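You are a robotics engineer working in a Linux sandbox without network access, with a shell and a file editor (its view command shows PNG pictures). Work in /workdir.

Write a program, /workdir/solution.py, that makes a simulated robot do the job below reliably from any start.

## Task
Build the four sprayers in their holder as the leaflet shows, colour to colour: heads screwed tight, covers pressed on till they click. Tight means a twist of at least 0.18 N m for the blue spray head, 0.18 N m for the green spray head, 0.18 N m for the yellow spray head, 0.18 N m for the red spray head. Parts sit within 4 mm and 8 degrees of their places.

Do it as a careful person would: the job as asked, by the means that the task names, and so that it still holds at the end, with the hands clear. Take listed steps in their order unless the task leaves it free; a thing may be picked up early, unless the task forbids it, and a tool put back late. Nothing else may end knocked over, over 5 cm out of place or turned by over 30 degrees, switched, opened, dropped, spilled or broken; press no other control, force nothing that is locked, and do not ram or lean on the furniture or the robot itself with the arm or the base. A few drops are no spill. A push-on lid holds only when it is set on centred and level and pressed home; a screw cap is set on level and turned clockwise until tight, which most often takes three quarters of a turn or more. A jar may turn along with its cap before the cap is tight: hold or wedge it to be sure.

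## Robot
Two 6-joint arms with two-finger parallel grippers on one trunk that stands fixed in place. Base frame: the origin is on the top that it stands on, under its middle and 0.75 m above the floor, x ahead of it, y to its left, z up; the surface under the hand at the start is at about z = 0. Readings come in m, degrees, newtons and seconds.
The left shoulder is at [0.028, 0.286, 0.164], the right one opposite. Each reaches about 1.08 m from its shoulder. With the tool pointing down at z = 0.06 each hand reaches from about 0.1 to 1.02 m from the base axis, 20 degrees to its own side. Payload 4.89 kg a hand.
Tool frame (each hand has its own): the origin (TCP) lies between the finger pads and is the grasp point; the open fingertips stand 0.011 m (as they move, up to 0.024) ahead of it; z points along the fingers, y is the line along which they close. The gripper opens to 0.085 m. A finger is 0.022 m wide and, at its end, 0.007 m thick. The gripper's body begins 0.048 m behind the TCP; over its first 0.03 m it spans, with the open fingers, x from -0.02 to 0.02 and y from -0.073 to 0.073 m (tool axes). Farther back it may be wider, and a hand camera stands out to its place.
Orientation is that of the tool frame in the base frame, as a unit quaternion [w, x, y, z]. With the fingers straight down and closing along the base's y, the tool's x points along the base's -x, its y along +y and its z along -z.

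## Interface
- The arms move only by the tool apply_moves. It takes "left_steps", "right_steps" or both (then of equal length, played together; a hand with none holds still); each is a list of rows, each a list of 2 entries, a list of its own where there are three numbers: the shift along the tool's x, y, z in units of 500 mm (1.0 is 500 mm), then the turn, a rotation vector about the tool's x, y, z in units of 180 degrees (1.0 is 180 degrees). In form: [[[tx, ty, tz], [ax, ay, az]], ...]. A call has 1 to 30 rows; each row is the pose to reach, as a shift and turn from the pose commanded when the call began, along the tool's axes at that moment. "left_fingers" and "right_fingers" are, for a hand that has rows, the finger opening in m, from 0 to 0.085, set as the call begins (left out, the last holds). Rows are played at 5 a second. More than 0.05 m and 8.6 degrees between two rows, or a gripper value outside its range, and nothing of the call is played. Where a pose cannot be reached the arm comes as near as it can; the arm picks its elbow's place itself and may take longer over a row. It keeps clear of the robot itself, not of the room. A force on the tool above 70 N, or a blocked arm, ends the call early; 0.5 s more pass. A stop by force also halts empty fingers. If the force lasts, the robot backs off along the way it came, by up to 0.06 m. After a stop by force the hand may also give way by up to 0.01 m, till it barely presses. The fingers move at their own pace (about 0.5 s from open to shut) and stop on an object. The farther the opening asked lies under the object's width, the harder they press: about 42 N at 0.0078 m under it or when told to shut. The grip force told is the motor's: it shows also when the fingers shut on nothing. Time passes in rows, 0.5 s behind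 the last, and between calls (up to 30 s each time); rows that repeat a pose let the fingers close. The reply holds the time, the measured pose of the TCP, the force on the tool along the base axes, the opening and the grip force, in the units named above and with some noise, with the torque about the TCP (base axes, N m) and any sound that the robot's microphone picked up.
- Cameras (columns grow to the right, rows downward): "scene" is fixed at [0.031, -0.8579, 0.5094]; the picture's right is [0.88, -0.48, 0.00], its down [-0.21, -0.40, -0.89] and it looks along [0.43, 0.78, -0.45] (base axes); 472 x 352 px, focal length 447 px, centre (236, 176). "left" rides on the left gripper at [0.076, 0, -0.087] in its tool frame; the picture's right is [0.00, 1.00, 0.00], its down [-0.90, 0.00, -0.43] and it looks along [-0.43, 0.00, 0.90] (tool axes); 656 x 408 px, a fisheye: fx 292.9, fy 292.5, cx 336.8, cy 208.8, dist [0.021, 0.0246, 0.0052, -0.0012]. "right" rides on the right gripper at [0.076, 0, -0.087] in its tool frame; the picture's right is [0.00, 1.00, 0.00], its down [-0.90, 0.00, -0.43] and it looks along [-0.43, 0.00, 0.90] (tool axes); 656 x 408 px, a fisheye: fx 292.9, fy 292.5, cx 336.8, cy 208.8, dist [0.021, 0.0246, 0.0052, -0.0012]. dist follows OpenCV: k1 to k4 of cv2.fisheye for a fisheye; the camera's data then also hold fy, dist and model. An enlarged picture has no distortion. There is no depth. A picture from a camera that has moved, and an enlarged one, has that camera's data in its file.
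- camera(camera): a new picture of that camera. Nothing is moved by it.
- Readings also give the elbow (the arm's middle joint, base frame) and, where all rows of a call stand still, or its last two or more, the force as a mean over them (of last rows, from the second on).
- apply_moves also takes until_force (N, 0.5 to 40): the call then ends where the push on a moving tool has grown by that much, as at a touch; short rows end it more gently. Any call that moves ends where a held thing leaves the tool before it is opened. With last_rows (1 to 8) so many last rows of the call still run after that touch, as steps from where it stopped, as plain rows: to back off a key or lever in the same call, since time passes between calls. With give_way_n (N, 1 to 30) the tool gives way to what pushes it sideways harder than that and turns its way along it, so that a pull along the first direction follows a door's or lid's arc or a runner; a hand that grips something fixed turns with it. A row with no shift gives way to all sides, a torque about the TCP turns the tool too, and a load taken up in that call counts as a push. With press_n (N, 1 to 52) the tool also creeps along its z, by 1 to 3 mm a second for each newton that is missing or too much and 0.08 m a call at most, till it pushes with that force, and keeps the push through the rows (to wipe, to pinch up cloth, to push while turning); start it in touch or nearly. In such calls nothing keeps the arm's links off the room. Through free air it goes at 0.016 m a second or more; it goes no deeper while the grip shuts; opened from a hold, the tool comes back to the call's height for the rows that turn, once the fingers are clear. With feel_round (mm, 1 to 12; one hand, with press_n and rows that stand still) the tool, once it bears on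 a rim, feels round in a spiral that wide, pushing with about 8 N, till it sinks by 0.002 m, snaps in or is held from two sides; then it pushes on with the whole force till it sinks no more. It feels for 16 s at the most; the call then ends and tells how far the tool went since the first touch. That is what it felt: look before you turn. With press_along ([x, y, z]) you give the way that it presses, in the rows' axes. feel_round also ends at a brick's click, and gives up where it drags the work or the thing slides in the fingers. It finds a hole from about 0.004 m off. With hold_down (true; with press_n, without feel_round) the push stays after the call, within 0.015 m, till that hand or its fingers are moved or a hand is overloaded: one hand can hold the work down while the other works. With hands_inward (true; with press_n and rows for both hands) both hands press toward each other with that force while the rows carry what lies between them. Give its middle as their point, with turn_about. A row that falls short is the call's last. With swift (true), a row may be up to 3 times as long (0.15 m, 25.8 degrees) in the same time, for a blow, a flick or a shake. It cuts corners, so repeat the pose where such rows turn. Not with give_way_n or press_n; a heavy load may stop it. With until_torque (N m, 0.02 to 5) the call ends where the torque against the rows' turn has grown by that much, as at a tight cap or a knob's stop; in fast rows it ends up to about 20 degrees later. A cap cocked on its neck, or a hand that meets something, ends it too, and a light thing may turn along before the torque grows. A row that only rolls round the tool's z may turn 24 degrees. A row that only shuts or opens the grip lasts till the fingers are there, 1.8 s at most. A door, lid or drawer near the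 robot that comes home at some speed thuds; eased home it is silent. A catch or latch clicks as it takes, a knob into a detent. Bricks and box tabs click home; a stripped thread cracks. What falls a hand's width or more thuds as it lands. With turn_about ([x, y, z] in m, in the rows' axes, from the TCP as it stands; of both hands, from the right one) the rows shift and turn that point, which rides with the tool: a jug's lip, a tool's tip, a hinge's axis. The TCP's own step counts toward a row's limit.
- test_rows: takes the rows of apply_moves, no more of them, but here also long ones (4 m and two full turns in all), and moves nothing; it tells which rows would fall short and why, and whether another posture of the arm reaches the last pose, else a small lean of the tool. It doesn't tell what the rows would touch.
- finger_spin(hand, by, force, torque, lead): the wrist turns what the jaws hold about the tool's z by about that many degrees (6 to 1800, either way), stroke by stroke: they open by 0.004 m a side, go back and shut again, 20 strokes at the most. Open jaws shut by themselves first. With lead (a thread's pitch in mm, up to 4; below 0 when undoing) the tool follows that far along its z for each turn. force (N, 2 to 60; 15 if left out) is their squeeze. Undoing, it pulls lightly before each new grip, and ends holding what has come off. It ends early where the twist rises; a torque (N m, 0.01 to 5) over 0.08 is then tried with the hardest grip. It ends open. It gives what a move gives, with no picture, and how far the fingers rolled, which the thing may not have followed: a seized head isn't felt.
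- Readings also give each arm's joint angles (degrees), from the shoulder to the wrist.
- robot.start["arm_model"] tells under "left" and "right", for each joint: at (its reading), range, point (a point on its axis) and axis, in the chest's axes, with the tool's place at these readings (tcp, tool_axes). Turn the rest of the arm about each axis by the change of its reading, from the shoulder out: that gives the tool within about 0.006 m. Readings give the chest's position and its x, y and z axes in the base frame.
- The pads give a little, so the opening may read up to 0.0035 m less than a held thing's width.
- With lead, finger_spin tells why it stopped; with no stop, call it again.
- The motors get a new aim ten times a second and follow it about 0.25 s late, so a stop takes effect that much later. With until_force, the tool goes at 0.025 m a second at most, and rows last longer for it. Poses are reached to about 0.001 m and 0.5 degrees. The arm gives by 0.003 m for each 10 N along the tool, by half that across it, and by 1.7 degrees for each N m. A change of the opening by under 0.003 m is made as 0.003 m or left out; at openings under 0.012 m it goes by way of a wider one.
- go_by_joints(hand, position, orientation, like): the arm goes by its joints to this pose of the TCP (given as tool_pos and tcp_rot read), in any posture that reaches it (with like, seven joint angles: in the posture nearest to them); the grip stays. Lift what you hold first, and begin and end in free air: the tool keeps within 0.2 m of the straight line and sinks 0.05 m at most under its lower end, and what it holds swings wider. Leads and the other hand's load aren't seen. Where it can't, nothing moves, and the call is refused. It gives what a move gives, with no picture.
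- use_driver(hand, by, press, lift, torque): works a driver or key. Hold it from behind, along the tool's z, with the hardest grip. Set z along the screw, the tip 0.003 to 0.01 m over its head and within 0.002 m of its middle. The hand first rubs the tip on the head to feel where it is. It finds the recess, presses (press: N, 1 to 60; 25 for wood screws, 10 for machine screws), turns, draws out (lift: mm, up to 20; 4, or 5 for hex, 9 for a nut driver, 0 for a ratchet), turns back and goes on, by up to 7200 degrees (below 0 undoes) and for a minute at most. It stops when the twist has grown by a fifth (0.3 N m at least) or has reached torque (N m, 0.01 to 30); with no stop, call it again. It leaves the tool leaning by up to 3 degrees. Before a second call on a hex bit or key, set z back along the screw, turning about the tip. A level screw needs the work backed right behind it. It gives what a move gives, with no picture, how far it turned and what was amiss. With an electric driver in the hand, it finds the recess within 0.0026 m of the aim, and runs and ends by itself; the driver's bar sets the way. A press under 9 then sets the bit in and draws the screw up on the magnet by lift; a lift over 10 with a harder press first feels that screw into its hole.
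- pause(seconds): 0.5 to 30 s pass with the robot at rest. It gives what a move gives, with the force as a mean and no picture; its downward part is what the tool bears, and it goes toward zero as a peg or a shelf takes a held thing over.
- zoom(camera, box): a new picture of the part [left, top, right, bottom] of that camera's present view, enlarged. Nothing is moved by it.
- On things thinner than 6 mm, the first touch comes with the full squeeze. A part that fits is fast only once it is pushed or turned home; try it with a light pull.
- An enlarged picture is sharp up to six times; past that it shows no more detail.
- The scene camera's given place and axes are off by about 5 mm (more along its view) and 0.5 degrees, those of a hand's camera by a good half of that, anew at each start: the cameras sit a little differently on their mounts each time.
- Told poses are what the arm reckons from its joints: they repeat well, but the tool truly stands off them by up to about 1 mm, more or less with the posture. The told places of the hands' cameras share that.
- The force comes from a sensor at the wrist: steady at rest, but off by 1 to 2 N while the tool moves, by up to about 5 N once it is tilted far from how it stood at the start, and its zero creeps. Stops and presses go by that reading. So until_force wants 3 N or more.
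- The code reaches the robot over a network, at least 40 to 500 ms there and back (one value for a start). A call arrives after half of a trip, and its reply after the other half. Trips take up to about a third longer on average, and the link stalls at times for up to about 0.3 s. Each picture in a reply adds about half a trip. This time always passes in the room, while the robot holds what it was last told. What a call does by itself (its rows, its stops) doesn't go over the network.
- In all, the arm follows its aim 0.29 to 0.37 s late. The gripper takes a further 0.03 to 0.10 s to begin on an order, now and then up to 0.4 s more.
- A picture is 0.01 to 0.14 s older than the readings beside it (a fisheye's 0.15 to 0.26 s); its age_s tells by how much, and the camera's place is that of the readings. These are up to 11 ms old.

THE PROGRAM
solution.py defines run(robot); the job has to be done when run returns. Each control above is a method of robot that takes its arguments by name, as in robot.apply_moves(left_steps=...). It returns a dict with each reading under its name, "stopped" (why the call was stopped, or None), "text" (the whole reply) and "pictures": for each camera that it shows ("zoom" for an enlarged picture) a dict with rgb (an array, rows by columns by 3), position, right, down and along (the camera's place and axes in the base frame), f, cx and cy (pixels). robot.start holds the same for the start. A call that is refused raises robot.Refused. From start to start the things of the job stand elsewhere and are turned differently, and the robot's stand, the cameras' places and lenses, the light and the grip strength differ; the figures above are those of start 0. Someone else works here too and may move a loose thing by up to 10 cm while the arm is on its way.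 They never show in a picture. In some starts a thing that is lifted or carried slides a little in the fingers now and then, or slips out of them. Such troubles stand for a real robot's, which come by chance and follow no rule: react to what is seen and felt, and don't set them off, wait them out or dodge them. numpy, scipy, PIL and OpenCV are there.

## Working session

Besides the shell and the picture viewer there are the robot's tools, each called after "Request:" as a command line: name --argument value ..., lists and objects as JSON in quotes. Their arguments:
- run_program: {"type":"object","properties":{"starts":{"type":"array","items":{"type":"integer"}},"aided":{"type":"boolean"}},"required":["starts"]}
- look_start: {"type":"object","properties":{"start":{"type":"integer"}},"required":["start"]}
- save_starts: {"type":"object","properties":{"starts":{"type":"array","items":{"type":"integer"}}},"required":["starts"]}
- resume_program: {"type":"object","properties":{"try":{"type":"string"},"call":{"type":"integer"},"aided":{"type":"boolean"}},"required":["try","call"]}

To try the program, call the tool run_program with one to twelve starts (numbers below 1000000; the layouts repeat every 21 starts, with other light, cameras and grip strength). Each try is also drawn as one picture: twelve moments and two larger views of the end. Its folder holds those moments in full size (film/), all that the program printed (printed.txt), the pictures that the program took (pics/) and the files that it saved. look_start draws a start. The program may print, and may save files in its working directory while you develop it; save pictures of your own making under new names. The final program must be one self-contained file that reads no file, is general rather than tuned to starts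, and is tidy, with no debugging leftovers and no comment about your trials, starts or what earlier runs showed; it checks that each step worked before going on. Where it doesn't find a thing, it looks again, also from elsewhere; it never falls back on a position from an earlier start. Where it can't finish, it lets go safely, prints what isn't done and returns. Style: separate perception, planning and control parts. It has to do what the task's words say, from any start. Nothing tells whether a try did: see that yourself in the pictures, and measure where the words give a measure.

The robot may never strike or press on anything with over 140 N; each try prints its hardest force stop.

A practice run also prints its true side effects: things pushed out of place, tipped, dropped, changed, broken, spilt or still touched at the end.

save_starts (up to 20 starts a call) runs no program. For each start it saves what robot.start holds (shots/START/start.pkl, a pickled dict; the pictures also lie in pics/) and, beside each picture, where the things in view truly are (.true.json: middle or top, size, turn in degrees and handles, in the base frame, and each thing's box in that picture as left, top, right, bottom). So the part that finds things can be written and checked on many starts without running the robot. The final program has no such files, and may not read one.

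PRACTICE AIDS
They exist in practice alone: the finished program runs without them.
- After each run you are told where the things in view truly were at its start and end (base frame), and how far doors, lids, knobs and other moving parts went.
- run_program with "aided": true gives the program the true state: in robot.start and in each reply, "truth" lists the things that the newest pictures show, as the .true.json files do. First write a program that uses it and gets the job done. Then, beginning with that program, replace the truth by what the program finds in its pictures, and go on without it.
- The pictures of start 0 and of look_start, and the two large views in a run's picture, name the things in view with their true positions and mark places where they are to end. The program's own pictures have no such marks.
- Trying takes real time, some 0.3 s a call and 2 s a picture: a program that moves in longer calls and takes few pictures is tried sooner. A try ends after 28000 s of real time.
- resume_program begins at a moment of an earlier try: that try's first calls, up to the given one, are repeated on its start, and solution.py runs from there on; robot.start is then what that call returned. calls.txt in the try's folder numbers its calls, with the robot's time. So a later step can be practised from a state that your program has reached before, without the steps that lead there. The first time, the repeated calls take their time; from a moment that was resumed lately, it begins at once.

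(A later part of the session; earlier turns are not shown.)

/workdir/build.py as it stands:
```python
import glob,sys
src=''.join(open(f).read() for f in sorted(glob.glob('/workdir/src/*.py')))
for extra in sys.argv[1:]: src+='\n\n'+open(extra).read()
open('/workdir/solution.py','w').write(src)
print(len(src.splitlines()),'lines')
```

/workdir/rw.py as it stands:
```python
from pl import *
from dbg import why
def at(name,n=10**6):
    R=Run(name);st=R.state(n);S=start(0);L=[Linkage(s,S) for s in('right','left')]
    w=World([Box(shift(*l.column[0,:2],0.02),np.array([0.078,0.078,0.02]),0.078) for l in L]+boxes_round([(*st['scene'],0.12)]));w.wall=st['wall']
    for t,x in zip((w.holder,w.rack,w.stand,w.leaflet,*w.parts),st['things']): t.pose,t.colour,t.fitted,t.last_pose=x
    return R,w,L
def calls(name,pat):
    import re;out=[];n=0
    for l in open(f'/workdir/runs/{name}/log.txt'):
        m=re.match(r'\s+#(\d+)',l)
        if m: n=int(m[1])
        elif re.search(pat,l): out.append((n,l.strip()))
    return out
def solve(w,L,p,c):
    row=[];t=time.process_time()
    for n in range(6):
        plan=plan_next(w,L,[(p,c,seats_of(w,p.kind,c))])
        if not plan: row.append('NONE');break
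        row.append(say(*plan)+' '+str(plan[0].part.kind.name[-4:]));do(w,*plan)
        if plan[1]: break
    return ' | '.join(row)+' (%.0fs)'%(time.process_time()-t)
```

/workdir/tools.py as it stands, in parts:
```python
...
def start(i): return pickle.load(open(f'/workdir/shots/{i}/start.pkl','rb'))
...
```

```bash
cd /workdir && cut -c1-200 runs/049_start56/log.txt | head -60
```

```text
== advance neck ring ['yellow'] after call 140 cpu 1
  #141 t310 r 15 fingers=0 [179.3 -361.4 85.8] yaw 60.2 F [1.7 0.6 0.2] Tz -0.08 w 0.0 26 q -33   
  #142 zoom right
     fit yellow neck ring 29/29 moved [0.4 -0.9 0.0] [0.0 -0.0 -1.8] ERR [0.2 -1.3 -0.5] yaw 0.0 tilt 0.0/0
  #143 t312 r 4  [179.6 -362.3 47.9] yaw 60.0 F [1.3 0.5 0.9] Tz -0.04 w 0.0 26 q -32   
  #144 t314 r 14 force=3 [180.2 -362.0 35.3] yaw 60.1 F [1.5 0.2 1.5] Tz -0.07 w 0.0 25 q -32 row 11 (right hand): touch  
  #145 t315 r 1  [180.2 -362.0 35.2] yaw 60.2 F [0.7 -0.1 4.8] Tz -0.07 w 0.0 26 q -32   
  #146 t318 r 12 force=15 [193.0 -313.6 35.5] yaw 60.1 F [1.2 -1.2 4.4] Tz -0.04 w 0.0 26 q -25   
  #147 t320 r 5  [192.1 -313.6 199.0] yaw 60.0 F [1.3 0.1 -0.3] Tz -0.09 w 0.0 25 q -26   
== advance neck ring ['yellow'] after call 147 cpu 22
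  #148 t322 r 9  [189.5 -149.4 340.0] yaw 30.0 F [0.7 -0.7 -0.4] Tz -0.01 w 0.0 26 q 8   
  #149 zoom right
  #150 t325 r 10  [338.6 -249.9 339.8] yaw -30.3 F [0.2 0.0 0.1] Tz 0.01 w 0.0 26 q 37   
  #151 zoom right
     fit dip tube 95/98 moved [-0.3 1.1 -0.0] [0.0 -0.0 -0.0] ERR [-0.8 -0.5 0.5] yaw 0.0 tilt 0.0/1
     fit yellow pump cover 221/221 moved [-0.2 -0.6 -0.0] [0.0 -0.0 -0.3] 
     fit dip tube 97/100 moved [-0.3 0.3 -0.0] [0.0 -0.0 0.0] ERR [-0.9 0.4 0.5] yaw 0.0 tilt 0.0/0
   detect 2 views: yellow neck ring [177 -329 5] t0, yellow neck ring [177 -329 5] t0
-- searched yellow neck ring calls 4 at [177 -329 5] tilt 0  | true [177 -329 6] tilt 0
== advance neck ring ['yellow'] after call 151 cpu 23
-- pick yellow neck ring [177 -329 5] left cost 4.1 slant 20 w 41 open 61 release 61 to [345.1 -124.2 122.1]
  #152 t332 r 14  [43.0 -182.5 584.7] yaw 60.1 F [1.1 -0.2 0.4] Tz -0.01 w 0.0 26 q -0   
  #153 t336 l 14 fingers=0.0614 [208.1 -274.8 176.0] yaw -120.2 F [-0.7 -0.3 1.4] Tz 0.02 w 61.6 0 q -57   
  #154 zoom left
     fit yellow neck ring 152/152 moved [0.2 -0.6 0.0] [-0.0 0.0 -0.3] ERR [0.1 -0.7 -0.5] yaw 0.0 tilt 0.0/0
     fit yellow pump cover 109/109 moved [-0.5 -0.2 0.0] [0.0 0.0 0.5] 
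     fit dip tube 8/8 moved [0.2 -0.4 -0.0] [0.0 0.0 0.0] ERR [-0.6 -0.9 0.5] yaw 0.0 tilt 0.0/1
  #155 t337 l 4  [180.8 -322.8 48.5] yaw -120.3 F [-0.6 -0.7 0.8] Tz 0.02 w 61.6 0 q -53   
  #156 zoom left
     fit yellow neck ring 151/151 moved [-0.7 -0.3 -0.0] [-0.0 0.0 1.8] ERR [-0.5 -1.0 -0.5] yaw 0.0 tilt 0.0/0
  #157 t338 l 1  [179.7 -322.6 48.5] yaw -118.7 F [-0.7 -1.0 1.3] Tz 0.02 w 61.6 0 q -52   
  #158 t340 l 5 force=5 [179.6 -323.7 26.2] yaw -118.7 F [-1.1 -0.4 1.1] Tz 0.05 w 61.6 0 q -52   
  #159 t341 l 1 fingers=0 [179.6 -323.9 26.6] yaw -118.8 F [-0.9 -0.7 0.7] Tz 0.02 w 40.7 36 q -52   
  #160 t342 l 2  [179.5 -322.8 69.9] yaw -118.8 F [-0.6 -1.0 0.9] Tz -0.01 w 40.7 36 q -52   
  #161 t346 l 14  [345.7 -186.6 228.3] yaw -89.9 F [-0.6 0.0 0.1] Tz 0.02 w 40.7 36 q -40   
  #162 zoom left
     fit yellow neck ring 117/117 moved [0.0 -0.6 -0.0] [0.0 -0.3 -0.0] ERR [-0.0 -1.4 0.2] yaw 0.0 tilt 0.6/0
     fit yellow neck ring 119/119 moved [-0.2 -0.6 0.3] [0.0 -0.7 0.0] ERR [-0.0 -1.7 -0.0] yaw 0.0 tilt 0.9/0
     inhand yellow neck ring [0.0 -0.6 -0.0] [0.0 -0.3 -0.0] close 0.96
  #163 t348 l 5  [345.3 -116.7 188.4] yaw -89.4 F [-0.5 -0.7 1.2] Tz 0.02 w 40.7 36 q -44   
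  #164 t353 l 22 force=4 [345.6 -117.1 148.2] yaw -90.0 F [-0.4 -0.1 1.4] Tz 0.00 w 40.5 36 q -45 row 20 (left hand): touch  
-- lowered yellow neck ring True calls 2 at [0.0 0.0 -0.6] seat [0.0 0.0 0.0]
  #165 t354 l 1 fingers=0.0614 [345.6 -117.1 148.1] yaw -90.0 F [-0.7 -0.3 1.1] Tz 0.02 w 61.6 0 q -45   
  #166 t355 l 2  [345.2 -116.5 194.6] yaw -90.0 F [-0.8 -0.1 0.2] Tz 0.02 w 61.6 0 q -45   
  #167 zoom left
     fit yellow neck ring 45/45 moved [-0.2 0.4 0.0] [0.0 0.0 1.5] ERR [-0.1 -0.8 -0.4] yaw 0.0 tilt 0.0/0
== advance dip tube ['red', 'yellow', 'green', 'blue'] after call 167 cpu 26
-- pick dip tube [402 -381 83] right cost 0.5 slant 0 w 12 open 32 release 32 to [345.6 -233.8 16.1]
  #168 t360 l 14  [337.7 286.4 324.1] yaw -0.0 F [-0.2 -0.5 0.4] Tz 0.01 w 61.6 0 q -0   
  #169 t364 r 18 fingers=0.032 [401.7 -380.5 194.4] yaw 122.2 F [0.6 0.6 0.7] Tz 0.00 w 31.9 0 q -138   
  #170 zoom right
     fit dip tube 52/56 moved [0.7 -0.2 -0.0] [0.0 -0.0 -0.0] ERR [-0.1 -1.1 0.5] yaw 0.0 tilt 0.0/1
     fit dip tube 37/37 moved [1.3 -0.4 -0.0] [0.0 -0.0 -0.0] ERR [0.4 -0.0 0.5] yaw 0.0 tilt 0.0/0
     fit dip tube 51/51 moved [0.4 -0.4 -0.0] [0.0 0.0 -0.0] ERR [0.4 -1.4 0.5] yaw 0.0 tilt 0.0/0
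  #171 t365 r 1  [402.9 -380.4 194.4] yaw 122.2 F [0.5 0.0 0.3] Tz 0.01 w 31.9 0 q -138   
  #172 t367 r 5 force=5 [403.0 -381.2 174.4] yaw 122.8 F [0.6 0.0 -0.1] Tz 0.00 w 31.9 0 q -139   
  #173 t368 r 1 fingers=0 [403.0 -381.2 174.6] yaw 122.8 F [0.5 -0.1 0.8] Tz 0.01 w 11.7 36 q -139   
  #174 t369 r 3  [402.6 -381.0 252.9] yaw 122.8 F [0.8 -0.1 -0.1] Tz -0.01 w 11.7 36 q -139   
  #175 t372 r 9  [345.3 -234.6 343.2] yaw 150.3 F [1.1 -0.3 0.0] Tz 0.00 w 11.7 36 q -141   
!! CUT
```

```bash
cd /workdir && export OMP_NUM_THREADS=1 && python build.py exp/debug.py && grep -hE "^-- screwed" runs/045*/log.txt | awk '{printf "%s ",$7}'
```

```text
2604 lines
-95.0 -90.9 -92.8 -93.8 -95.4 -93.2 -92.9 -93.8 -93.4 -91.5 -90.9 -91.5 -91.7 -89.7 -91.2 -93.2 -92.8 -89.8 -89.4 -92.1 -91.4 -91.2 -90.2 -90.6 -91.1 -91.2 -90.5 -88.8 -89.6 -96.3 -89.9 -93.5 -94.4 -93.6 -90.7 -90.8 -89.8 -92.7 -89.8 -95.4 157.3 -90.2 -91.3 -89.8 -94.2 -89.5 -89.4 
```

Request:
run_program --starts '[63,64,65,66,67,70,73,74,77,80,81,82]'

```text
start 63: the program ran to its end; ended at 1340 s after 623 calls; force stops 0; side effects: none; picture: runs/050_start63/film.png
truly, at the start (base frame, m): blue label bottle middle [0.416, -0.16, 0.073], turned 168.0 degrees; blue neck ring middle [0.162, -0.133, 0.006], turned -53.0 degrees; dip tube middle [0.267, -0.38, 0.083], turned -90.0 degrees; green label bottle middle [0.431, 0.121, 0.073], turned 152.0 degrees; green neck ring middle [0.426, -0.293, 0.006], turned -85.0 degrees; dip tube middle [0.336, -0.38, 0.083], turned -90.0 degrees; yellow label bottle middle [0.281, -0.469, 0.073], turned 93.0 degrees; yellow neck ring middle [0.259, -0.099, 0.006], turned 171.0 degrees; dip tube middle [0.403, -0.38, 0.083], turned -90.0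 degrees; red label bottle middle [0.419, -0.006, 0.073], turned 142.0 degrees; red neck ring middle [0.273, -0.209, 0.006], turned -50.0 degrees; dip tube middle [0.472, -0.38, 0.083], turned -90.0 degrees; blue spray head middle [0.358, 0.218, 0.037], turned 124.0 degrees; blue pump cover middle [0.637, 0.198, 0.008], turned 100.0 degrees; green spray head middle [0.135, 0.116, 0.029], turned -92.0 degrees; green pump cover middle [0.217, 0.287, 0.008], turned 97.0 degrees
truly, at the end (base frame, m): blue label bottle middle [0.345, 0.095, 0.079], turned -92.0 degrees; blue neck ring middle [0.346, 0.095, 0.128], turned -17.0 degrees; green label bottle middle [0.345, -0.015, 0.079], turned 88.0 degrees; green neck ring middle [0.346, -0.015, 0.128], turned -17.0 degrees; dip tube middle [0.345, -0.235, 0.091], turned -74.0 degrees; yellow label bottle middle [0.345, -0.125, 0.079], turned -92.0 degrees; yellow neck ring middle [0.345, -0.126, 0.128], turned -147.0 degrees; dip tube middle [0.345, -0.126, 0.091], turned -55.0 degrees; red label bottle middle [0.345, -0.235, 0.079], turned 88.0 degrees; red neck ring middle [0.346, -0.234, 0.128], turned 176.0 degrees; dip tube middle [0.344, 0.095, 0.091], turned -29.0 degrees; blue spray head middle [0.345, 0.084, 0.163], turned -91.0 degrees; blue pump cover middle [0.345, 0.091, 0.189], turned 89.0 degrees; green spray head middle [0.345, -0.026, 0.163], turned -89.0 degrees; green pump cover middle [0.345, -0.019, 0.189], turned 91.0 degrees; yellow spray head middle [0.345, -0.136, 0.163], turned -88.0 degrees
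Setback: the red neck ring has slipped.
Setback: the red neck ring has slipped.
All four sprayers are built.
calls 623 cpu 121

start 64: the program ran to its end; ended at 1259 s after 555 calls; force stops 0; side effects: none; picture: runs/050_start64/film.png
truly, at the start (base frame, m): blue label bottle middle [0.257, -0.196, 0.073], turned 106.0 degrees; blue neck ring middle [0.139, -0.304, 0.006], turned -88.0 degrees; dip tube middle [0.267, -0.38, 0.083], turned -90.0 degrees; green label bottle middle [0.543, 0.186, 0.073], turned 7.0 degrees; green neck ring middle [0.139, -0.207, 0.006], turned 33.0 degrees; dip tube middle [0.336, -0.38, 0.083], turned -90.0 degrees; yellow label bottle middle [0.578, -0.348, 0.073], turned -163.0 degrees; yellow neck ring middle [0.193, -0.116, 0.006], turned -68.0 degrees; dip tube middle [0.403, -0.38, 0.083], turned -90.0 degrees; red label bottle middle [0.422, 0.127, 0.073], turned -9.0 degrees; red neck ring middle [0.333, -0.48, 0.006], turned 133.0 degrees; dip tube middle [0.472, -0.38, 0.083], turned -90.0 degrees; blue spray head middle [0.262, 0.154, 0.029], turned 130.0 degrees; blue pump cover middle [0.271, 0.054, 0.008], turned -15.0 degrees; green spray head middle [0.324, 0.358, 0.029], turned 2.0 degrees; green pump cover middle [0.107, -0.079, 0.008], turned 30.0 degrees
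truly, at the end (base frame, m): blue label bottle middle [0.345, 0.095, 0.079], turned 88.0 degrees; blue neck ring middle [0.346, 0.095, 0.128], turned -44.0 degrees; dip tube middle [0.344, 0.094, 0.091], turned -66.0 degrees; green label bottle middle [0.345, -0.015, 0.079], turned -91.0 degrees; green neck ring middle [0.346, -0.015, 0.128], turned 62.0 degrees; dip tube middle [0.345, -0.125, 0.091], turned -50.0 degrees; yellow label bottle middle [0.345, -0.125, 0.079], turned -92.0 degrees; yellow neck ring middle [0.346, -0.126, 0.128], turned -51.0 degrees; dip tube middle [0.345, -0.235, 0.091], turned -67.0 degrees; red label bottle middle [0.345, -0.235, 0.079], turned -92.0 degrees; red neck ring middle [0.346, -0.235, 0.128], turned -174.0 degrees; dip tube middle [0.345, -0.014, 0.091], turned -42.0 degrees; blue spray head middle [0.346, 0.084, 0.163], turned -88.0 degrees; blue pump cover middle [0.345, 0.091, 0.189], turned -88.0 degrees; green spray head middle [0.345, -0.026, 0.163], turned -89.0 degrees; green pump cover middle [0.345, -0.019, 0.189], turned 90.0 degrees
All four sprayers are built.
calls 555 cpu 59

start 65: the program ran to its end; ended at 1262 s after 620 calls; force stops 0; side effects: none; picture: runs/050_start65/film.png
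truly, at the start (base frame, m): blue label bottle middle [0.467, 0.067, 0.073], turned -110.0 degrees; blue neck ring middle [0.427, -0.137, 0.006], turned -144.0 degrees; dip tube middle [0.267, -0.38, 0.083], turned -90.0 degrees; green label bottle middle [0.27, -0.041, 0.073], turned 69.0 degrees; green neck ring middle [0.277, -0.312, 0.006], turned 29.0 degrees; dip tube middle [0.336, -0.38, 0.083], turned -90.0 degrees; yellow label bottle middle [0.314, -0.443, 0.073], turned -56.0 degrees; yellow neck ring middle [0.066, -0.223, 0.006], turned -32.0 degrees; dip tube middle [0.403, -0.38, 0.083], turned -90.0 degrees; red label bottle middle [0.428, -0.042, 0.073], turned 63.0 degrees; red neck ring middle [0.441, -0.264, 0.006], turned 162.0 degrees; dip tube middle [0.472, -0.38, 0.083], turned -90.0 degrees; blue spray head middle [0.375, 0.364, 0.029], turned 149.0 degrees; blue pump cover middle [0.188, 0.124, 0.008], turned -169.0 degrees; green spray head middle [0.222, 0.254, 0.029], turned -80.0 degrees; green pump cover middle [0.075, 0.153, 0.008], turned -46.0 degrees
truly, at the end (base frame, m): blue label bottle middle [0.345, 0.095, 0.079], turned -92.0 degrees; blue neck ring middle [0.344, 0.096, 0.128], turned -91.0 degrees; green label bottle middle [0.345, -0.015, 0.079], turned 88.0 degrees; green neck ring middle [0.347, -0.014, 0.128], turned 87.0 degrees; dip tube middle [0.345, -0.236, 0.091], turned -66.0 degrees; yellow label bottle middle [0.345, -0.125, 0.079], turned 88.0 degrees; yellow neck ring middle [0.344, -0.124, 0.128], turned -17.0 degrees; dip tube middle [0.345, -0.014, 0.091], turned -34.0 degrees; red label bottle middle [0.345, -0.235, 0.079], turned 88.0 degrees; red neck ring middle [0.344, -0.236, 0.128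], turned 161.0 degrees; dip tube middle [0.345, 0.096, 0.091], turned -39.0 degrees; blue spray head middle [0.345, 0.084, 0.163], turned -89.0 degrees; blue pump cover middle [0.345, 0.091, 0.189], turned 90.0 degrees; green spray head middle [0.345, -0.026, 0.163], turned -88.0 degrees; green pump cover middle [0.345, -0.019, 0.189], turned -89.0 degrees; yellow spray head middle [0.345, -0.136, 0.163], turned -87.0 degrees
Setback: the red neck ring does not lie as it was seen.
All four sprayers are built.
calls 620 cpu 132

start 66: the program ran to its end; ended at 1465 s after 673 calls; force stops 0; side effects: none; picture: runs/050_start66/film.png
truly, at the start (base frame, m): blue label bottle middle [0.381, -0.113, 0.073], turned -48.0 degrees; blue neck ring middle [0.416, -0.209, 0.006], turned -113.0 degrees; dip tube middle [0.217, -0.33, 0.083], turned -90.0 degrees; green label bottle middle [0.37, 0.434, 0.073], turned -71.0 degrees; green neck ring middle [0.51, -0.395, 0.006], turned 166.0 degrees; dip tube middle [0.286, -0.33, 0.083], turned -90.0 degrees; yellow label bottle middle [0.335, -0.273, 0.073], turned -11.0 degrees; yellow neck ring middle [0.224, -0.049, 0.006], turned 18.0 degrees; dip tube middle [0.353, -0.33, 0.083], turned -90.0 degrees; red label bottle middle [0.399, 0.084, 0.073], turned -81.0 degrees; red neck ring middle [0.43, -0.389, 0.006], turned 68.0 degrees; dip tube middle [0.422, -0.33, 0.083], turned -90.0 degrees; blue spray head middle [0.247, 0.287, 0.037], turned -73.0 degrees; blue pump cover middle [0.402, 0.184, 0.008], turned 131.0 degrees; green spray head middle [0.112, 0.283, 0.029], turned -178.0 degrees; green pump cover middle [-0.001, 0.1, 0.008], turned -151.0 degrees
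truly, at the end (base frame, m): blue label bottle middle [0.295, 0.145, 0.079], turned -92.0 degrees; blue neck ring middle [0.295, 0.146, 0.128], turned -99.0 degrees; dip tube middle [0.295, 0.145, 0.091], turned -30.0 degrees; green label bottle middle [0.295, 0.035, 0.079], turned -92.0 degrees; green neck ring middle [0.295, 0.035, 0.128], turned -127.0 degrees; dip tube middle [0.295, 0.035, 0.091], turned -70.0 degrees; yellow label bottle middle [0.295, -0.075, 0.079], turned -92.0 degrees; yellow neck ring middle [0.296, -0.074, 0.128], turned 89.0 degrees; dip tube middle [0.294, -0.185, 0.091], turned -93.0 degrees; red label bottle middle [0.295, -0.185, 0.079], turned -92.0 degrees; red neck ring middle [0.296, -0.185, 0.128], turned 105.0 degrees; dip tube middle [0.295, -0.076, 0.091], turned -56.0 degrees; blue spray head middle [0.295, 0.134, 0.163], turned -90.0 degrees; blue pump cover middle [0.295, 0.141, 0.189], turned 90.0 degrees; green spray head middle [0.295, 0.024, 0.163], turned -89.0 degrees; green pump cover middle [0.295, 0.031, 0.189], turned -90.0 degrees
Setback: the dip tube has slipped.
Setback: the fingers met something on their way to the dip tube.
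Setback: the fingers met something on their way to the dip tube.
Setback: the yellow spray head does not lie as it was seen.
All four sprayers are built.
calls 673 cpu 181

start 67: the program ran to its end; ended at 1250 s after 600 calls; force stops 0; side effects: none; picture: runs/050_start67/film.png
truly, at the start (base frame, m): blue label bottle middle [0.446, -0.218, 0.073], turned -88.0 degrees; blue neck ring middle [0.099, 0.035, 0.006], turned 131.0 degrees; dip tube middle [0.267, -0.33, 0.083], turned -90.0 degrees; green label bottle middle [0.46, -0.068, 0.073], turned 92.0 degrees; green neck ring middle [0.165, -0.29, 0.006], turned -61.0 degrees; dip tube middle [0.336, -0.329, 0.083], turned -91.0 degrees; yellow label bottle middle [0.352, -0.429, 0.073], turned 77.0 degrees; yellow neck ring middle [0.162, -0.222, 0.006], turned 91.0 degrees; dip tube middle [0.403, -0.33, 0.083], turned -90.0 degrees; red label bottle middle [0.566, -0.299, 0.073], turned 161.0 degrees; red neck ring middle [0.235, -0.061, 0.006], turned -123.0 degrees; dip tube middle [0.472, -0.331, 0.083], turned -90.0 degrees; blue spray head middle [0.531, 0.401, 0.029], turned 12.0 degrees; blue pump cover middle [0.252, 0.051, 0.008], turned 33.0 degrees; green spray head middle [0.185, 0.282, 0.015], turned 99.0 degrees; green pump cover middle [0.435, 0.052, 0.008], turned 88.0 degrees
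truly, at the end (base frame, m): blue label bottle middle [0.345, 0.145, 0.079], turned -92.0 degrees; blue neck ring middle [0.345, 0.143, 0.128], turned 117.0 degrees; green label bottle middle [0.345, 0.035, 0.079], turned 89.0 degrees; green neck ring middle [0.346, 0.034, 0.128], turned -65.0 degrees; dip tube middle [0.345, -0.185, 0.091], turned -97.0 degrees; yellow label bottle middle [0.345, -0.075, 0.079], turned 88.0 degrees; yellow neck ring middle [0.345, -0.075, 0.128], turned 118.0 degrees; dip tube middle [0.345, -0.075, 0.091], turned -54.0 degrees; red label bottle middle [0.345, -0.185, 0.079], turned -92.0 degrees; red neck ring middle [0.346, -0.187, 0.128], turned -125.0 degrees; dip tube middle [0.346, 0.036, 0.091], turned -52.0 degrees; blue spray head middle [0.346, 0.134, 0.163], turned -87.0 degrees; blue pump cover middle [0.345, 0.141, 0.189], turned 93.0 degrees; green spray head middle [0.346, 0.024, 0.163], turned -88.0 degrees; green pump cover middle [0.345, 0.031, 0.189], turned 91.0 degrees; yellow spray head middle [0.345, -0.086, 0.163], turned -89.0 degrees
Setback: the red neck ring has slipped.
All four sprayers are built.
calls 600 cpu 78

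start 70: the program ran to its end; ended at 1428 s after 633 calls; force stops 0; side effects: none; picture: runs/050_start70/film.png
truly, at the start (base frame, m): blue label bottle middle [0.359, 0.114, 0.073], turned -91.0 degrees; dip tube middle [0.217, -0.33, 0.083], turned -90.0 degrees; green label bottle middle [0.413, 0.236, 0.073], turned 92.0 degrees; green neck ring middle [0.153, -0.141, 0.006], turned 96.0 degrees; dip tube middle [0.286, -0.33, 0.083], turned -90.0 degrees; yellow label bottle middle [0.136, -0.033, 0.073], turned -35.0 degrees; yellow neck ring middle [0.229, -0.168, 0.006], turned 52.0 degrees; dip tube middle [0.353, -0.33, 0.083], turned -90.0 degrees; red label bottle middle [0.39, -0.036, 0.073], turned 91.0 degrees; red neck ring middle [0.365, -0.213, 0.006], turned 118.0 degrees; dip tube middle [0.422, -0.331, 0.083], turned -90.0 degrees; blue spray head middle [0.327, 0.304, 0.037], turned 85.0 degrees; blue pump cover middle [0.341, 0.214, 0.008], turned 161.0 degrees; green spray head middle [0.212, 0.258, 0.036], turned 98.0 degrees; green pump cover middle [0.097, 0.126, 0.008], turned -157.0 degrees; yellow spray head middle [0.553, 0.238, 0.029], turned -27.0 degrees
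truly, at the end (base frame, m): blue label bottle middle [0.295, 0.145, 0.079], turned -92.0 degrees; blue neck ring middle [0.296, 0.145, 0.128], turned 41.0 degrees; dip tube middle [0.296, 0.145, 0.091], turned -60.0 degrees; green label bottle middle [0.295, 0.035, 0.079], turned 88.0 degrees; green neck ring middle [0.295, 0.036, 0.128], turned 121.0 degrees; yellow label bottle middle [0.295, -0.075, 0.079], turned -92.0 degrees; yellow neck ring middle [0.295, -0.076, 0.128], turned 125.0 degrees; red label bottle middle [0.295, -0.185, 0.079], turned 88.0 degrees; red neck ring middle [0.296, -0.186, 0.128], turned -42.0 degrees; dip tube middle [0.294, -0.075, 0.091], turned -52.0 degrees; blue spray head middle [0.296, 0.134, 0.163], turned -88.0 degrees; blue pump cover middle [0.295, 0.141, 0.189], turned 92.0 degrees; green spray head middle [0.295, 0.024, 0.163], turned -89.0 degrees; green pump cover middle [0.295, 0.031, 0.189], turned 91.0 degrees; yellow spray head middle [0.295, -0.086, 0.163], turned -88.0 degrees; yellow pump cover middle [0.295, -0.079, 0.189], turned -88.0 degrees
Setback: the red neck ring has slipped.
Setback: the dip tube has slipped.
All four sprayers are built.
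calls 633 cpu 143

start 73: the program ran to its end; ended at 1204 s after 607 calls; force stops 0; side effects: none; picture: runs/050_start73/film.png
truly, at the start (base frame, m): blue label bottle middle [0.439, -0.169, 0.073], turned 10.0 degrees; blue neck ring middle [0.107, -0.105, 0.006], turned 61.0 degrees; dip tube middle [0.267, -0.38, 0.083], turned -90.0 degrees; green label bottle middle [0.479, 0.184, 0.073], turned 162.0 degrees; green neck ring middle [0.279, -0.231, 0.006], turned 140.0 degrees; dip tube middle [0.336, -0.38, 0.083], turned -90.0 degrees; yellow label bottle middle [0.473, -0.472, 0.073], turned -132.0 degrees; yellow neck ring middle [0.27, -0.002, 0.006], turned -19.0 degrees; dip tube middle [0.403, -0.38, 0.083], turned -90.0 degrees; red label bottle middle [0.443, 0.026, 0.073], turned -127.0 degrees; red neck ring middle [0.172, 0.0, 0.006], turned -108.0 degrees; dip tube middle [0.472, -0.38, 0.083], turned -90.0 degrees; blue spray head middle [0.103, 0.173, 0.029], turned -93.0 degrees; blue pump cover middle [0.218, -0.079, 0.008], turned 13.0 degrees; green spray head middle [0.251, 0.158, 0.029], turned -43.0 degrees; green pump cover middle [0.137, 0.076, 0.008], turned 84.0 degrees
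truly, at the end (base frame, m): blue label bottle middle [0.345, 0.095, 0.079], turned 88.0 degrees; blue neck ring middle [0.346, 0.096, 0.128], turned 97.0 degrees; dip tube middle [0.344, 0.095, 0.091], turned -54.0 degrees; green label bottle middle [0.345, -0.015, 0.079], turned 88.0 degrees; green neck ring middle [0.344, -0.015, 0.128], turned 163.0 degrees; dip tube middle [0.345, -0.126, 0.091], turned -46.0 degrees; yellow label bottle middle [0.345, -0.125, 0.079], turned -92.0 degrees; yellow neck ring middle [0.346, -0.125, 0.128], turned -86.0 degrees; dip tube middle [0.345, -0.235, 0.091], turned -65.0 degrees; red label bottle middle [0.345, -0.235, 0.079], turned -92.0 degrees; red neck ring middle [0.346, -0.235, 0.128], turned -101.0 degrees; dip tube middle [0.345, -0.014, 0.091], turned -55.0 degrees; blue spray head middle [0.345, 0.084, 0.163], turned -90.0 degrees; blue pump cover middle [0.345, 0.091, 0.189], turned 90.0 degrees; green spray head middle [0.345, -0.026, 0.163], turned -88.0 degrees; green pump cover middle [0.345, -0.019, 0.189], turned 91.0 degrees
All four sprayers are built.
calls 607 cpu 79

start 74: the program ran to its end; ended at 1219 s after 621 calls; force stops 0; side effects: none; picture: runs/050_start74/film.png
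truly, at the start (base frame, m): blue label bottle middle [0.381, -0.451, 0.073], turned -75.0 degrees; blue neck ring middle [0.201, -0.024, 0.006], turned 31.0 degrees; dip tube middle [0.217, -0.38, 0.083], turned -90.0 degrees; green label bottle middle [0.372, 0.02, 0.073], turned 173.0 degrees; green neck ring middle [0.07, -0.161, 0.006], turned 47.0 degrees; dip tube middle [0.286, -0.38, 0.083], turned -90.0 degrees; yellow label bottle middle [0.391, -0.304, 0.073], turned 31.0 degrees; yellow neck ring middle [0.076, -0.082, 0.006], turned 155.0 degrees; dip tube middle [0.353, -0.38, 0.083], turned -90.0 degrees; red label bottle middle [0.381, -0.145, 0.073], turned 115.0 degrees; red neck ring middle [0.135, -0.003, 0.006], turned 176.0 degrees; dip tube middle [0.422, -0.38, 0.083], turned -90.0 degrees; blue spray head middle [0.302, 0.364, 0.029], turned -90.0 degrees; blue pump cover middle [0.458, 0.347, 0.008], turned 90.0 degrees; green spray head middle [0.166, 0.3, 0.032], turned 159.0 degrees; green pump cover middle [0.392, 0.144, 0.008], turned 110.0 degrees
truly, at the end (base frame, m): blue label bottle middle [0.295, 0.095, 0.079], turned 88.0 degrees; blue neck ring middle [0.295, 0.095, 0.128], turned -11.0 degrees; green label bottle middle [0.295, -0.015, 0.079], turned 88.0 degrees; green neck ring middle [0.296, -0.015, 0.128], turned 72.0 degrees; dip tube middle [0.295, -0.014, 0.091], turned -35.0 degrees; yellow label bottle middle [0.295, -0.125, 0.079], turned 89.0 degrees; yellow neck ring middle [0.295, -0.124, 0.128], turned -72.0 degrees; dip tube middle [0.295, -0.234, 0.091], turned -61.0 degrees; red label bottle middle [0.295, -0.235, 0.079], turned 88.0 degrees; red neck ring middle [0.296, -0.235, 0.128], turned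 -113.0 degrees; dip tube middle [0.295, -0.126, 0.091], turned -59.0 degrees; blue spray head middle [0.295, 0.084, 0.163], turned -88.0 degrees; blue pump cover middle [0.295, 0.091, 0.189], turned 92.0 degrees; green spray head middle [0.295, -0.026, 0.163], turned -89.0 degrees; green pump cover middle [0.295, -0.019, 0.189], turned 91.0 degrees; yellow spray head middle [0.295, -0.136, 0.163], turned -89.0 degrees
All four sprayers are built.
calls 621 cpu 82

start 77: the program ran to its end; ended at 1344 s after 549 calls; force stops 0; side effects: none; picture: runs/050_start77/film.png
truly, at the start (base frame, m): blue label bottle middle [0.612, -0.38, 0.073], turned -161.0 degrees; blue neck ring middle [0.23, -0.037, 0.006], turned 3.0 degrees; dip tube middle [0.267, -0.38, 0.083], turned -90.0 degrees; green label bottle middle [0.556, 0.29, 0.073], turned -87.0 degrees; green neck ring middle [0.292, -0.47, 0.006], turned -153.0 degrees; dip tube middle [0.336, -0.38, 0.083], turned -90.0 degrees; yellow label bottle middle [0.417, -0.166, 0.073], turned -50.0 degrees; yellow neck ring middle [0.164, -0.377, 0.006], turned 162.0 degrees; dip tube middle [0.403, -0.38, 0.083], turned -90.0 degrees; red label bottle middle [0.444, -0.026, 0.073], turned -104.0 degrees; red neck ring middle [0.278, -0.215, 0.006], turned 66.0 degrees; dip tube middle [0.472, -0.381, 0.083], turned -90.0 degrees; blue spray head middle [0.172, 0.275, 0.029], turned 174.0 degrees; blue pump cover middle [0.238, 0.111, 0.008], turned -123.0 degrees; green spray head middle [0.433, 0.377, 0.029], turned -74.0 degrees; green pump cover middle [0.155, 0.048, 0.008], turned 87.0 degrees
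truly, at the end (base frame, m): blue label bottle middle [0.345, 0.095, 0.079], turned -92.0 degrees; blue neck ring middle [0.346, 0.094, 0.128], turned 28.0 degrees; dip tube middle [0.345, 0.095, 0.091], turned -64.0 degrees; green label bottle middle [0.345, -0.015, 0.079], turned -92.0 degrees; green neck ring middle [0.346, -0.015, 0.128], turned 143.0 degrees; dip tube middle [0.345, -0.235, 0.091], turned -64.0 degrees; yellow label bottle middle [0.345, -0.125, 0.079], turned -91.0 degrees; yellow neck ring middle [0.345, -0.123, 0.128], turned -164.0 degrees; dip tube middle [0.345, -0.125, 0.091], turned -54.0 degrees; red label bottle middle [0.345, -0.235, 0.079], turned -91.0 degrees; red neck ring middle [0.346, -0.234, 0.128], turned 77.0 degrees; dip tube middle [0.345, -0.015, 0.091], turned -37.0 degrees; blue spray head middle [0.345, 0.084, 0.163], turned -88.0 degrees; blue pump cover middle [0.345, 0.091, 0.189], turned -88.0 degrees; green spray head middle [0.346, -0.026, 0.163], turned -88.0 degrees; green pump cover middle [0.345, -0.019, 0.189], turned 92.0 degrees
All four sprayers are built.
calls 549 cpu 99

start 80: the program ran to its end; ended at 1267 s after 570 calls; force stops 0; side effects: none; picture: runs/050_start80/film.png
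truly, at the start (base frame, m): blue label bottle middle [0.454, -0.078, 0.073], turned 172.0 degrees; blue neck ring middle [0.266, -0.174, 0.006], turned 17.0 degrees; dip tube middle [0.267, -0.38, 0.083], turned -90.0 degrees; green label bottle middle [0.145, 0.106, 0.073], turned -58.0 degrees; green neck ring middle [0.475, -0.204, 0.006], turned -90.0 degrees; dip tube middle [0.336, -0.38, 0.083], turned -90.0 degrees; yellow label bottle middle [0.4, -0.471, 0.073], turned -166.0 degrees; yellow neck ring middle [0.231, -0.095, 0.006], turned -123.0 degrees; dip tube middle [0.403, -0.38, 0.083], turned -90.0 degrees; red label bottle middle [0.411, -0.233, 0.073], turned 86.0 degrees; red neck ring middle [0.261, -0.279, 0.006], turned -149.0 degrees; dip tube middle [0.472, -0.381, 0.083], turned -90.0 degrees; blue spray head middle [0.407, 0.401, 0.029], turned -160.0 degrees; blue pump cover middle [0.463, 0.098, 0.008], turned -177.0 degrees; green spray head middle [0.149, 0.25, 0.029], turned -78.0 degrees; green pump cover middle [0.307, 0.323, 0.008], turned 171.0 degrees
truly, at the end (base frame, m): blue label bottle middle [0.345, 0.095, 0.079], turned -92.0 degrees; blue neck ring middle [0.345, 0.095, 0.128], turned 117.0 degrees; dip tube middle [0.345, 0.094, 0.091], turned -43.0 degrees; green label bottle middle [0.345, -0.015, 0.079], turned -92.0 degrees; green neck ring middle [0.345, -0.014, 0.128], turned -70.0 degrees; yellow label bottle middle [0.345, -0.125, 0.079], turned -92.0 degrees; yellow neck ring middle [0.345, -0.125, 0.128], turned -119.0 degrees; red label bottle middle [0.345, -0.235, 0.079], turned 88.0 degrees; red neck ring middle [0.346, -0.235, 0.128], turned -111.0 degrees; dip tube middle [0.345, -0.016,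 0.091], turned -37.0 degrees; blue spray head middle [0.345, 0.084, 0.163], turned -88.0 degrees; blue pump cover middle [0.345, 0.091, 0.189], turned -88.0 degrees; green spray head middle [0.345, -0.026, 0.163], turned -87.0 degrees; green pump cover middle [0.345, -0.019, 0.189], turned 93.0 degrees; yellow spray head middle [0.345, -0.136, 0.163], turned -88.0 degrees; yellow pump cover middle [0.345, -0.129, 0.189], turned -88.0 degrees
All four sprayers are built.
calls 570 cpu 72

start 81: the program ran to its end; ended at 1363 s after 544 calls; force stops 0; side effects: none; picture: runs/050_start81/film.png
truly, at the start (base frame, m): blue label bottle middle [0.418, -0.046, 0.073], turned 124.0 degrees; blue neck ring middle [0.268, 0.04, 0.006], turned -135.0 degrees; dip tube middle [0.267, -0.33, 0.083], turned -90.0 degrees; green label bottle middle [0.458, 0.11, 0.073], turned 53.0 degrees; green neck ring middle [0.165, -0.339, 0.006], turned 13.0 degrees; dip tube middle [0.336, -0.33, 0.083], turned -92.0 degrees; yellow label bottle middle [0.583, -0.37, 0.073], turned 162.0 degrees; yellow neck ring middle [0.198, -0.272, 0.006], turned -158.0 degrees; dip tube middle [0.403, -0.33, 0.083], turned -90.0 degrees; red label bottle middle [0.245, -0.151, 0.073], turned -99.0 degrees; red neck ring middle [0.151, -0.166, 0.006], turned 35.0 degrees; dip tube middle [0.472, -0.331, 0.083], turned -90.0 degrees; blue spray head middle [0.43, 0.2, 0.029], turned -157.0 degrees; blue pump cover middle [0.253, 0.104, 0.008], turned 5.0 degrees; green spray head middle [0.138, 0.045, 0.029], turned -99.0 degrees; green pump cover middle [0.283, 0.419, 0.008], turned 75.0 degrees
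truly, at the end (base frame, m): blue label bottle middle [0.345, 0.145, 0.079], turned 88.0 degrees; blue neck ring middle [0.344, 0.145, 0.128], turned 160.0 degrees; dip tube middle [0.344, 0.145, 0.091], turned -50.0 degrees; green label bottle middle [0.345, 0.035, 0.079], turned 88.0 degrees; green neck ring middle [0.344, 0.036, 0.128], turned 52.0 degrees; dip tube middle [0.345, -0.185, 0.091], turned -99.0 degrees; yellow label bottle middle [0.345, -0.075, 0.079], turned -92.0 degrees; yellow neck ring middle [0.346, -0.075, 0.128], turned -138.0 degrees; dip tube middle [0.345, -0.075, 0.091], turned -57.0 degrees; red label bottle middle [0.345, -0.185, 0.079], turned -92.0 degrees; red neck ring middle [0.346, -0.186, 0.128], turned 42.0 degrees; dip tube middle [0.344, 0.036, 0.091], turned -48.0 degrees; blue spray head middle [0.346, 0.134, 0.163], turned -87.0 degrees; blue pump cover middle [0.345, 0.141, 0.189], turned -87.0 degrees; green spray head middle [0.345, 0.024, 0.163], turned -88.0 degrees; green pump cover middle [0.345, 0.031, 0.189], turned 92.0 degrees
All four sprayers are built.
calls 544 cpu 69

start 82: the program ran to its end; ended at 66 s after 18 calls; force stops 0; side effects: none; picture: runs/050_start82/film.png
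truly, at the start (base frame, m): blue label bottle middle [0.415, 0.03, 0.073], turned 116.0 degrees; blue neck ring middle [0.414, -0.087, 0.006], turned 120.0 degrees; dip tube middle [0.267, -0.18, 0.083], turned -90.0 degrees; green label bottle middle [0.433, 0.262, 0.073], turned -98.0 degrees; green neck ring middle [0.179, 0.16, 0.006], turned -57.0 degrees; dip tube middle [0.336, -0.18, 0.083], turned -90.0 degrees; yellow label bottle middle [0.548, -0.201, 0.073], turned 8.0 degrees; yellow neck ring middle [0.268, 0.098, 0.006], turned 17.0 degrees; dip tube middle [0.403, -0.18, 0.083], turned -90.0 degrees; red label bottle middle [0.418, 0.18, 0.073], turned -31.0 degrees; red neck ring middle [0.319, -0.304, 0.006], turned 111.0 degrees; dip tube middle [0.472, -0.181, 0.083], turned -90.0 degrees; blue spray head middle [0.337, 0.517, 0.031], turned -120.0 degrees; blue pump cover middle [0.168, 0.564, 0.008], turned 151.0 degrees; green spray head middle [0.232, 0.339, 0.029], turned -85.0 degrees; green pump cover middle [0.22, -0.028, 0.008], turned 59.0 degrees
truly, at the end (base frame, m): blue label bottle middle [0.415, 0.03, 0.073], turned 116.0 degrees; blue neck ring middle [0.414, -0.087, 0.006], turned 120.0 degrees; dip tube middle [0.267, -0.18, 0.083], turned -90.0 degrees; green label bottle middle [0.433, 0.262, 0.073], turned -98.0 degrees; green neck ring middle [0.179, 0.16, 0.006], turned -57.0 degrees; dip tube middle [0.336, -0.18, 0.083], turned -90.0 degrees; yellow label bottle middle [0.548, -0.201, 0.073], turned 8.0 degrees; yellow neck ring middle [0.268, 0.098, 0.006], turned 17.0 degrees; dip tube middle [0.403, -0.18, 0.083], turned -90.0 degrees; red label bottle middle [0.418, 0.18, 0.073], turned -31.0 degrees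; red neck ring middle [0.319, -0.304, 0.006], turned 111.0 degrees; dip tube middle [0.472, -0.181, 0.083], turned -90.0 degrees; blue spray head middle [0.337, 0.517, 0.031], turned -120.0 degrees; blue pump cover middle [0.168, 0.564, 0.008], turned 151.0 degrees; green spray head middle [0.232, 0.339, 0.029], turned -85.0 degrees; green pump cover middle [0.22, -0.028, 0.008], turned 59.0 degrees
Traceback (most recent call last):
  File "solution.py", line 2601, in run
    try: _run(robot)
         ~~~~^^^^^^^
  File "solution.py", line 2492, in run
    builder.build()
    ~~~~~~~~~~~~~^^
  File "solution.py", line 2248, in build
    self.cell.survey()
    ~~~~~~~~~~~~~~~~^^
  File "solution.py", line 2082, in survey
    arm.lens.table = table_colour(views)
                     ~~~~~~~~~~~~^^^^^^^
  File "solution.py", line 784, in table_colour
    samples = np.concatenate(samples)
ValueError: need at least one array to concatenate

calls 18 cpu 56
```

```bash
cd /workdir; cut -c1-200 runs/050_start82/log.txt | head -30
```

```text
  #1 t2 r 5  [473.8 23.3 449.8] yaw -0.0 F [-0.4 0.1 -0.5] Tz -0.01 w 85.3 0 q 34   
  #2 t4 l 3  [173.0 672.0 449.8] yaw -0.0 F [-0.5 0.2 -0.4] Tz -0.02 w 85.3 0 q -95   
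  #3 t7 r 14  [440.1 -80.2 420.3] yaw 89.9 F [0.2 0.9 0.2] Tz 0.02 w 85.3 0 q -63   
  #4 zoom right
  #5 zoom right
  #6 t12 r 13  [450.2 -319.9 419.7] yaw 0.1 F [-0.3 -0.2 -0.2] Tz 0.03 w 85.3 0 q -5   
  #7 zoom right
  #8 zoom right
  #9 t17 r 14  [380.7 -240.0 420.1] yaw -90.1 F [0.1 0.1 -0.5] Tz -0.01 w 85.3 0 q 103   
  #10 zoom right
  #11 zoom right
  #12 t21 r 10  [359.8 -269.7 419.9] yaw -154.9 F [-0.2 -0.1 -1.0] Tz 0.04 w 85.3 0 q 161   
  #13 zoom right
  #14 zoom right
  #15 t36 r 10  [550.6 -285.6 380.9] yaw -89.8 F [-0.2 0.3 0.1] Tz 0.00 w 85.3 0 q 90   
  #16 t58 r 16  [344.7 141.6 229.2] yaw -89.9 F [0.0 0.2 0.1] Tz 0.01 w 85.3 0 q 141   
  #17 zoom right
  #18 t66 r 16  [550.5 -286.3 381.6] yaw -89.8 F [0.0 0.2 0.1] Tz -0.02 w 85.3 0 q 90   
Traceback (most recent call last):
  File "solution.py", line 2601, in run
    try: _run(robot)
         ~~~~^^^^^^^
  File "solution.py", line 2492, in run
    builder.build()
    ~~~~~~~~~~~~~^^
  File "solution.py", line 2248, in build
    self.cell.survey()
    ~~~~~~~~~~~~~~~~^^
  File "solution.py", line 2082, in survey
    arm.lens.table = table_colour(views)
```

View /workdir/runs/050_start82/film.png

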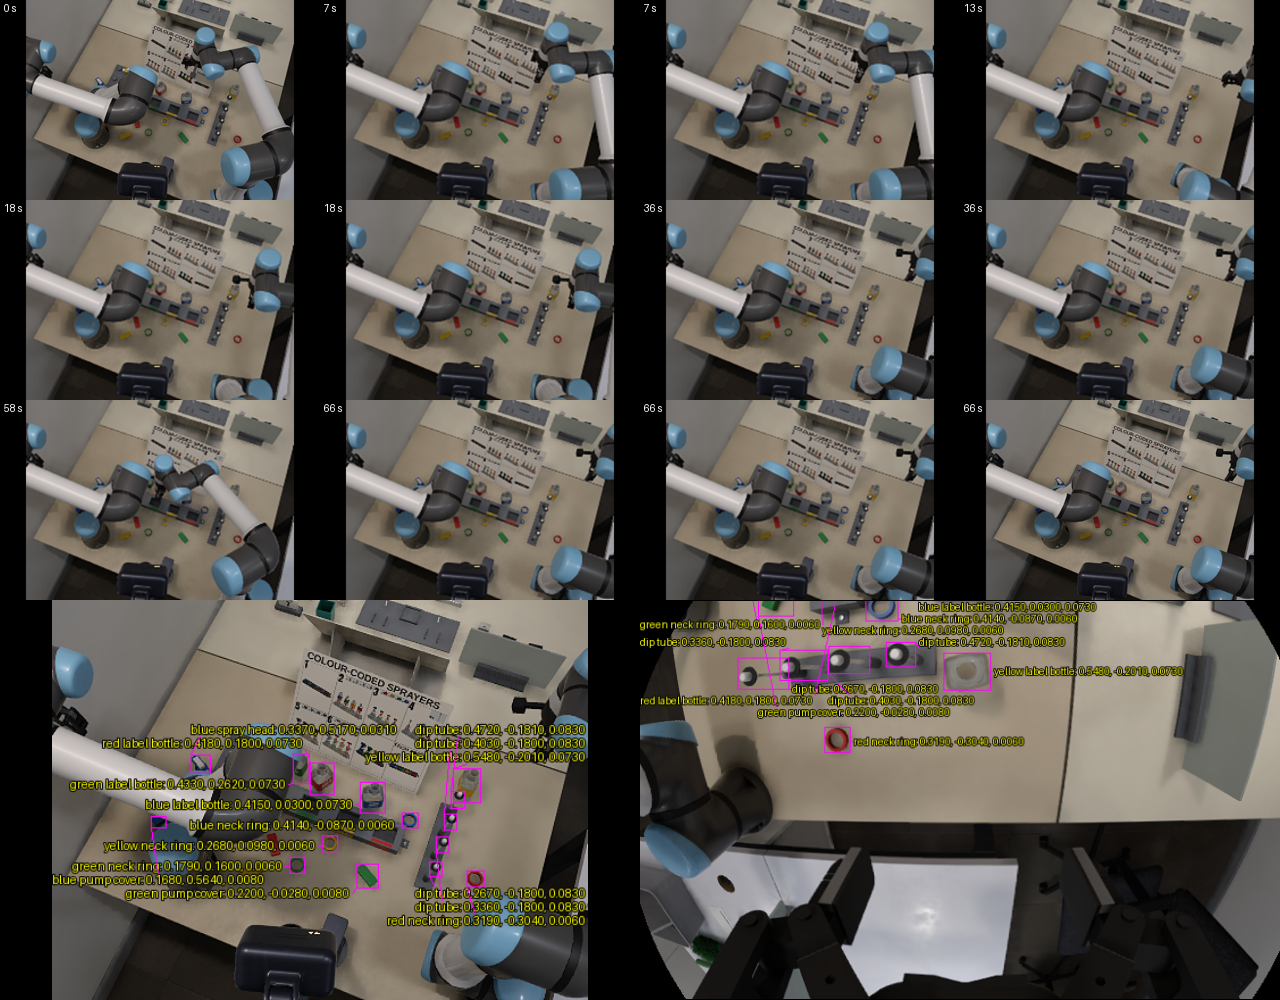

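```bash
cd /workdir && export OMP_NUM_THREADS=1 && ls shots | tr '\n' ' '; cat > t.py <<'E'
from sim import *
import sim
for i in sorted(map(int,os.listdir('shots'))):
    s=start(i);print(i,np.round(s['left_tool_pos'],3),s['left_joint angles'],np.round(s['right_tool_pos'],3),s['right_joint angles'])
E
python t.py
```

```text
0 1 10 11 12 13 14 15 16 17 18 19 2 3 4 5 6 7 8 9 0 [0.573 0.161 0.321] [13.2, 9.1, 0.0, 83.9, 93.0, 90.0, 13.2] [ 0.578 -0.322  0.301] [-3.9, 2.8, 0.0, 93.8, 96.6, 90.0, -3.9]
1 [0.541 0.149 0.362] [15.3, 5.9, 0.0, 81.5, 87.5, 90.0, 15.3] [ 0.554 -0.399  0.377] [-13.2, -1.9, 0.0, 87.5, 85.5, 90.2, -13.3]
2 [0.521 0.207 0.35 ] [9.5, -0.3, 0.0, 89.8, 89.6, 90.0, 9.5] [ 0.507 -0.241  0.349] [5.7, -4.0, 0.0, 93.5, 89.5, 90.0, 5.7]
3 [0.626 0.087 0.304] [18.7, 20.7, 0.0, 71.6, 92.3, 90.0, 18.7] [ 0.46  -0.402  0.374] [-16.9, -15.3, 0.0, 99.2, 83.9, 90.0, -16.9]
4 [0.544 0.138 0.331] [16.3, 7.0, 0.0, 84.9, 91.9, 90.0, 16.3] [ 0.511 -0.233  0.346] [6.6, -3.1, 0.0, 93.2, 90.2, 90.0, 6.6]
5 [0.536 0.166 0.306] [13.7, 4.3, 0.0, 91.5, 95.9, 90.0, 13.7] [ 0.566 -0.271  0.386] [1.7, 2.8, 0.0, 81.4, 84.2, 89.9, 1.7]
6 [0.56  0.031 0.344] [25.7, 17.5, 0.0, 70.1, 87.6, 90.1, 25.7] [ 0.489 -0.477  0.313] [-25.6, -10.9, 0.0, 104.8, 93.9, 90.0, -25.6]
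7 [0.5   0.255 0.318] [4.0, -5.6, 0.0, 99.5, 94.0, 90.0, 3.9] [ 0.538 -0.161  0.375] [14.2, 4.8, 0.0, 80.9, 85.7, 90.0, 14.2]
8 [0.573 0.259 0.373] [3.0, 3.9, 0.0, 82.2, 86.1, 90.0, 2.9] [ 0.563 -0.266  0.303] [2.3, 2.6, 0.0, 93.8, 96.4, 90.0, 2.4]
9 [0.57  0.203 0.328] [9.0, 6.1, 0.0, 86.3, 92.5, 89.9, 8.9] [ 0.515 -0.362  0.296] [-9.6, -6.9, 0.0, 103.9, 97.1, 90.0, -9.6]
10 [0.464 0.101 0.39 ] [23.2, 0.9, 0.0, 82.8, 83.9, 90.0, 23.1] [ 0.485 -0.281  0.307] [0.6, -8.7, 0.0, 103.8, 95.2, 90.0, 0.7]
11 [0.56  0.047 0.32 ] [24.2, 15.9, 0.0, 75.7, 91.7, 89.9, 24.4] [ 0.452 -0.469  0.305] [-26.9, -16.3, 0.0, 110.0, 93.7, 90.0, -26.8]
12 [0.602 0.201 0.314] [8.7, 10.5, 0.0, 83.3, 93.8, 90.0, 8.7] [ 0.556 -0.215  0.322] [8.0, 3.8, 0.0, 89.7, 93.6, 90.0, 8.0]
13 [0.546 0.496 0.378] [-24.7, -2.2, 0.0, 87.6, 85.3, 90.0, -24.9] [ 0.555 -0.083  0.371] [21.3, 12.6, 0.0, 72.4, 85.0, 90.0, 21.3]
14 [ 0.561 -0.005  0.351] [28.5, 21.0, 0.0, 64.2, 85.2, 90.0, 28.5] [ 0.587 -0.532  0.383] [-26.4, 4.3, 0.0, 80.3, 84.6, 89.9, -26.3]
15 [0.541 0.149 0.302] [15.4, 6.2, 0.0, 89.9, 96.1, 90.0, 15.4] [ 0.481 -0.29   0.347] [-0.5, -9.8, 0.0, 98.9, 89.1, 90.0, -0.5]
16 [0.537 0.161 0.3  ] [14.2, 4.9, 0.0, 91.7, 96.6, 90.0, 14.2] [ 0.654 -0.282  0.3  ] [0.4, 14.1, 0.0, 80.8, 95.0, 90.0, 0.3]
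17 [0.516 0.221 0.341] [8.0, -1.8, 0.0, 92.6, 90.8, 90.0, 7.9] [ 0.526 -0.198  0.337] [10.4, 0.8, 0.0, 90.7, 91.5, 89.9, 10.5]
18 [0.587 0.15  0.322] [14.1, 11.6, 0.0, 80.8, 92.4, 90.0, 14.0] [ 0.59  -0.387  0.342] [-10.9, 2.9, 0.0, 87.7, 90.7, 90.1, -11.0]
19 [0.43  0.608 0.288] [-45.8, -13.1, 0.0, 110.1, 97.1, 90.0, -45.8] [ 0.562 -0.001  0.318] [28.1, 20.3, 0.0, 70.1, 90.5, 90.0, 28.1]
```

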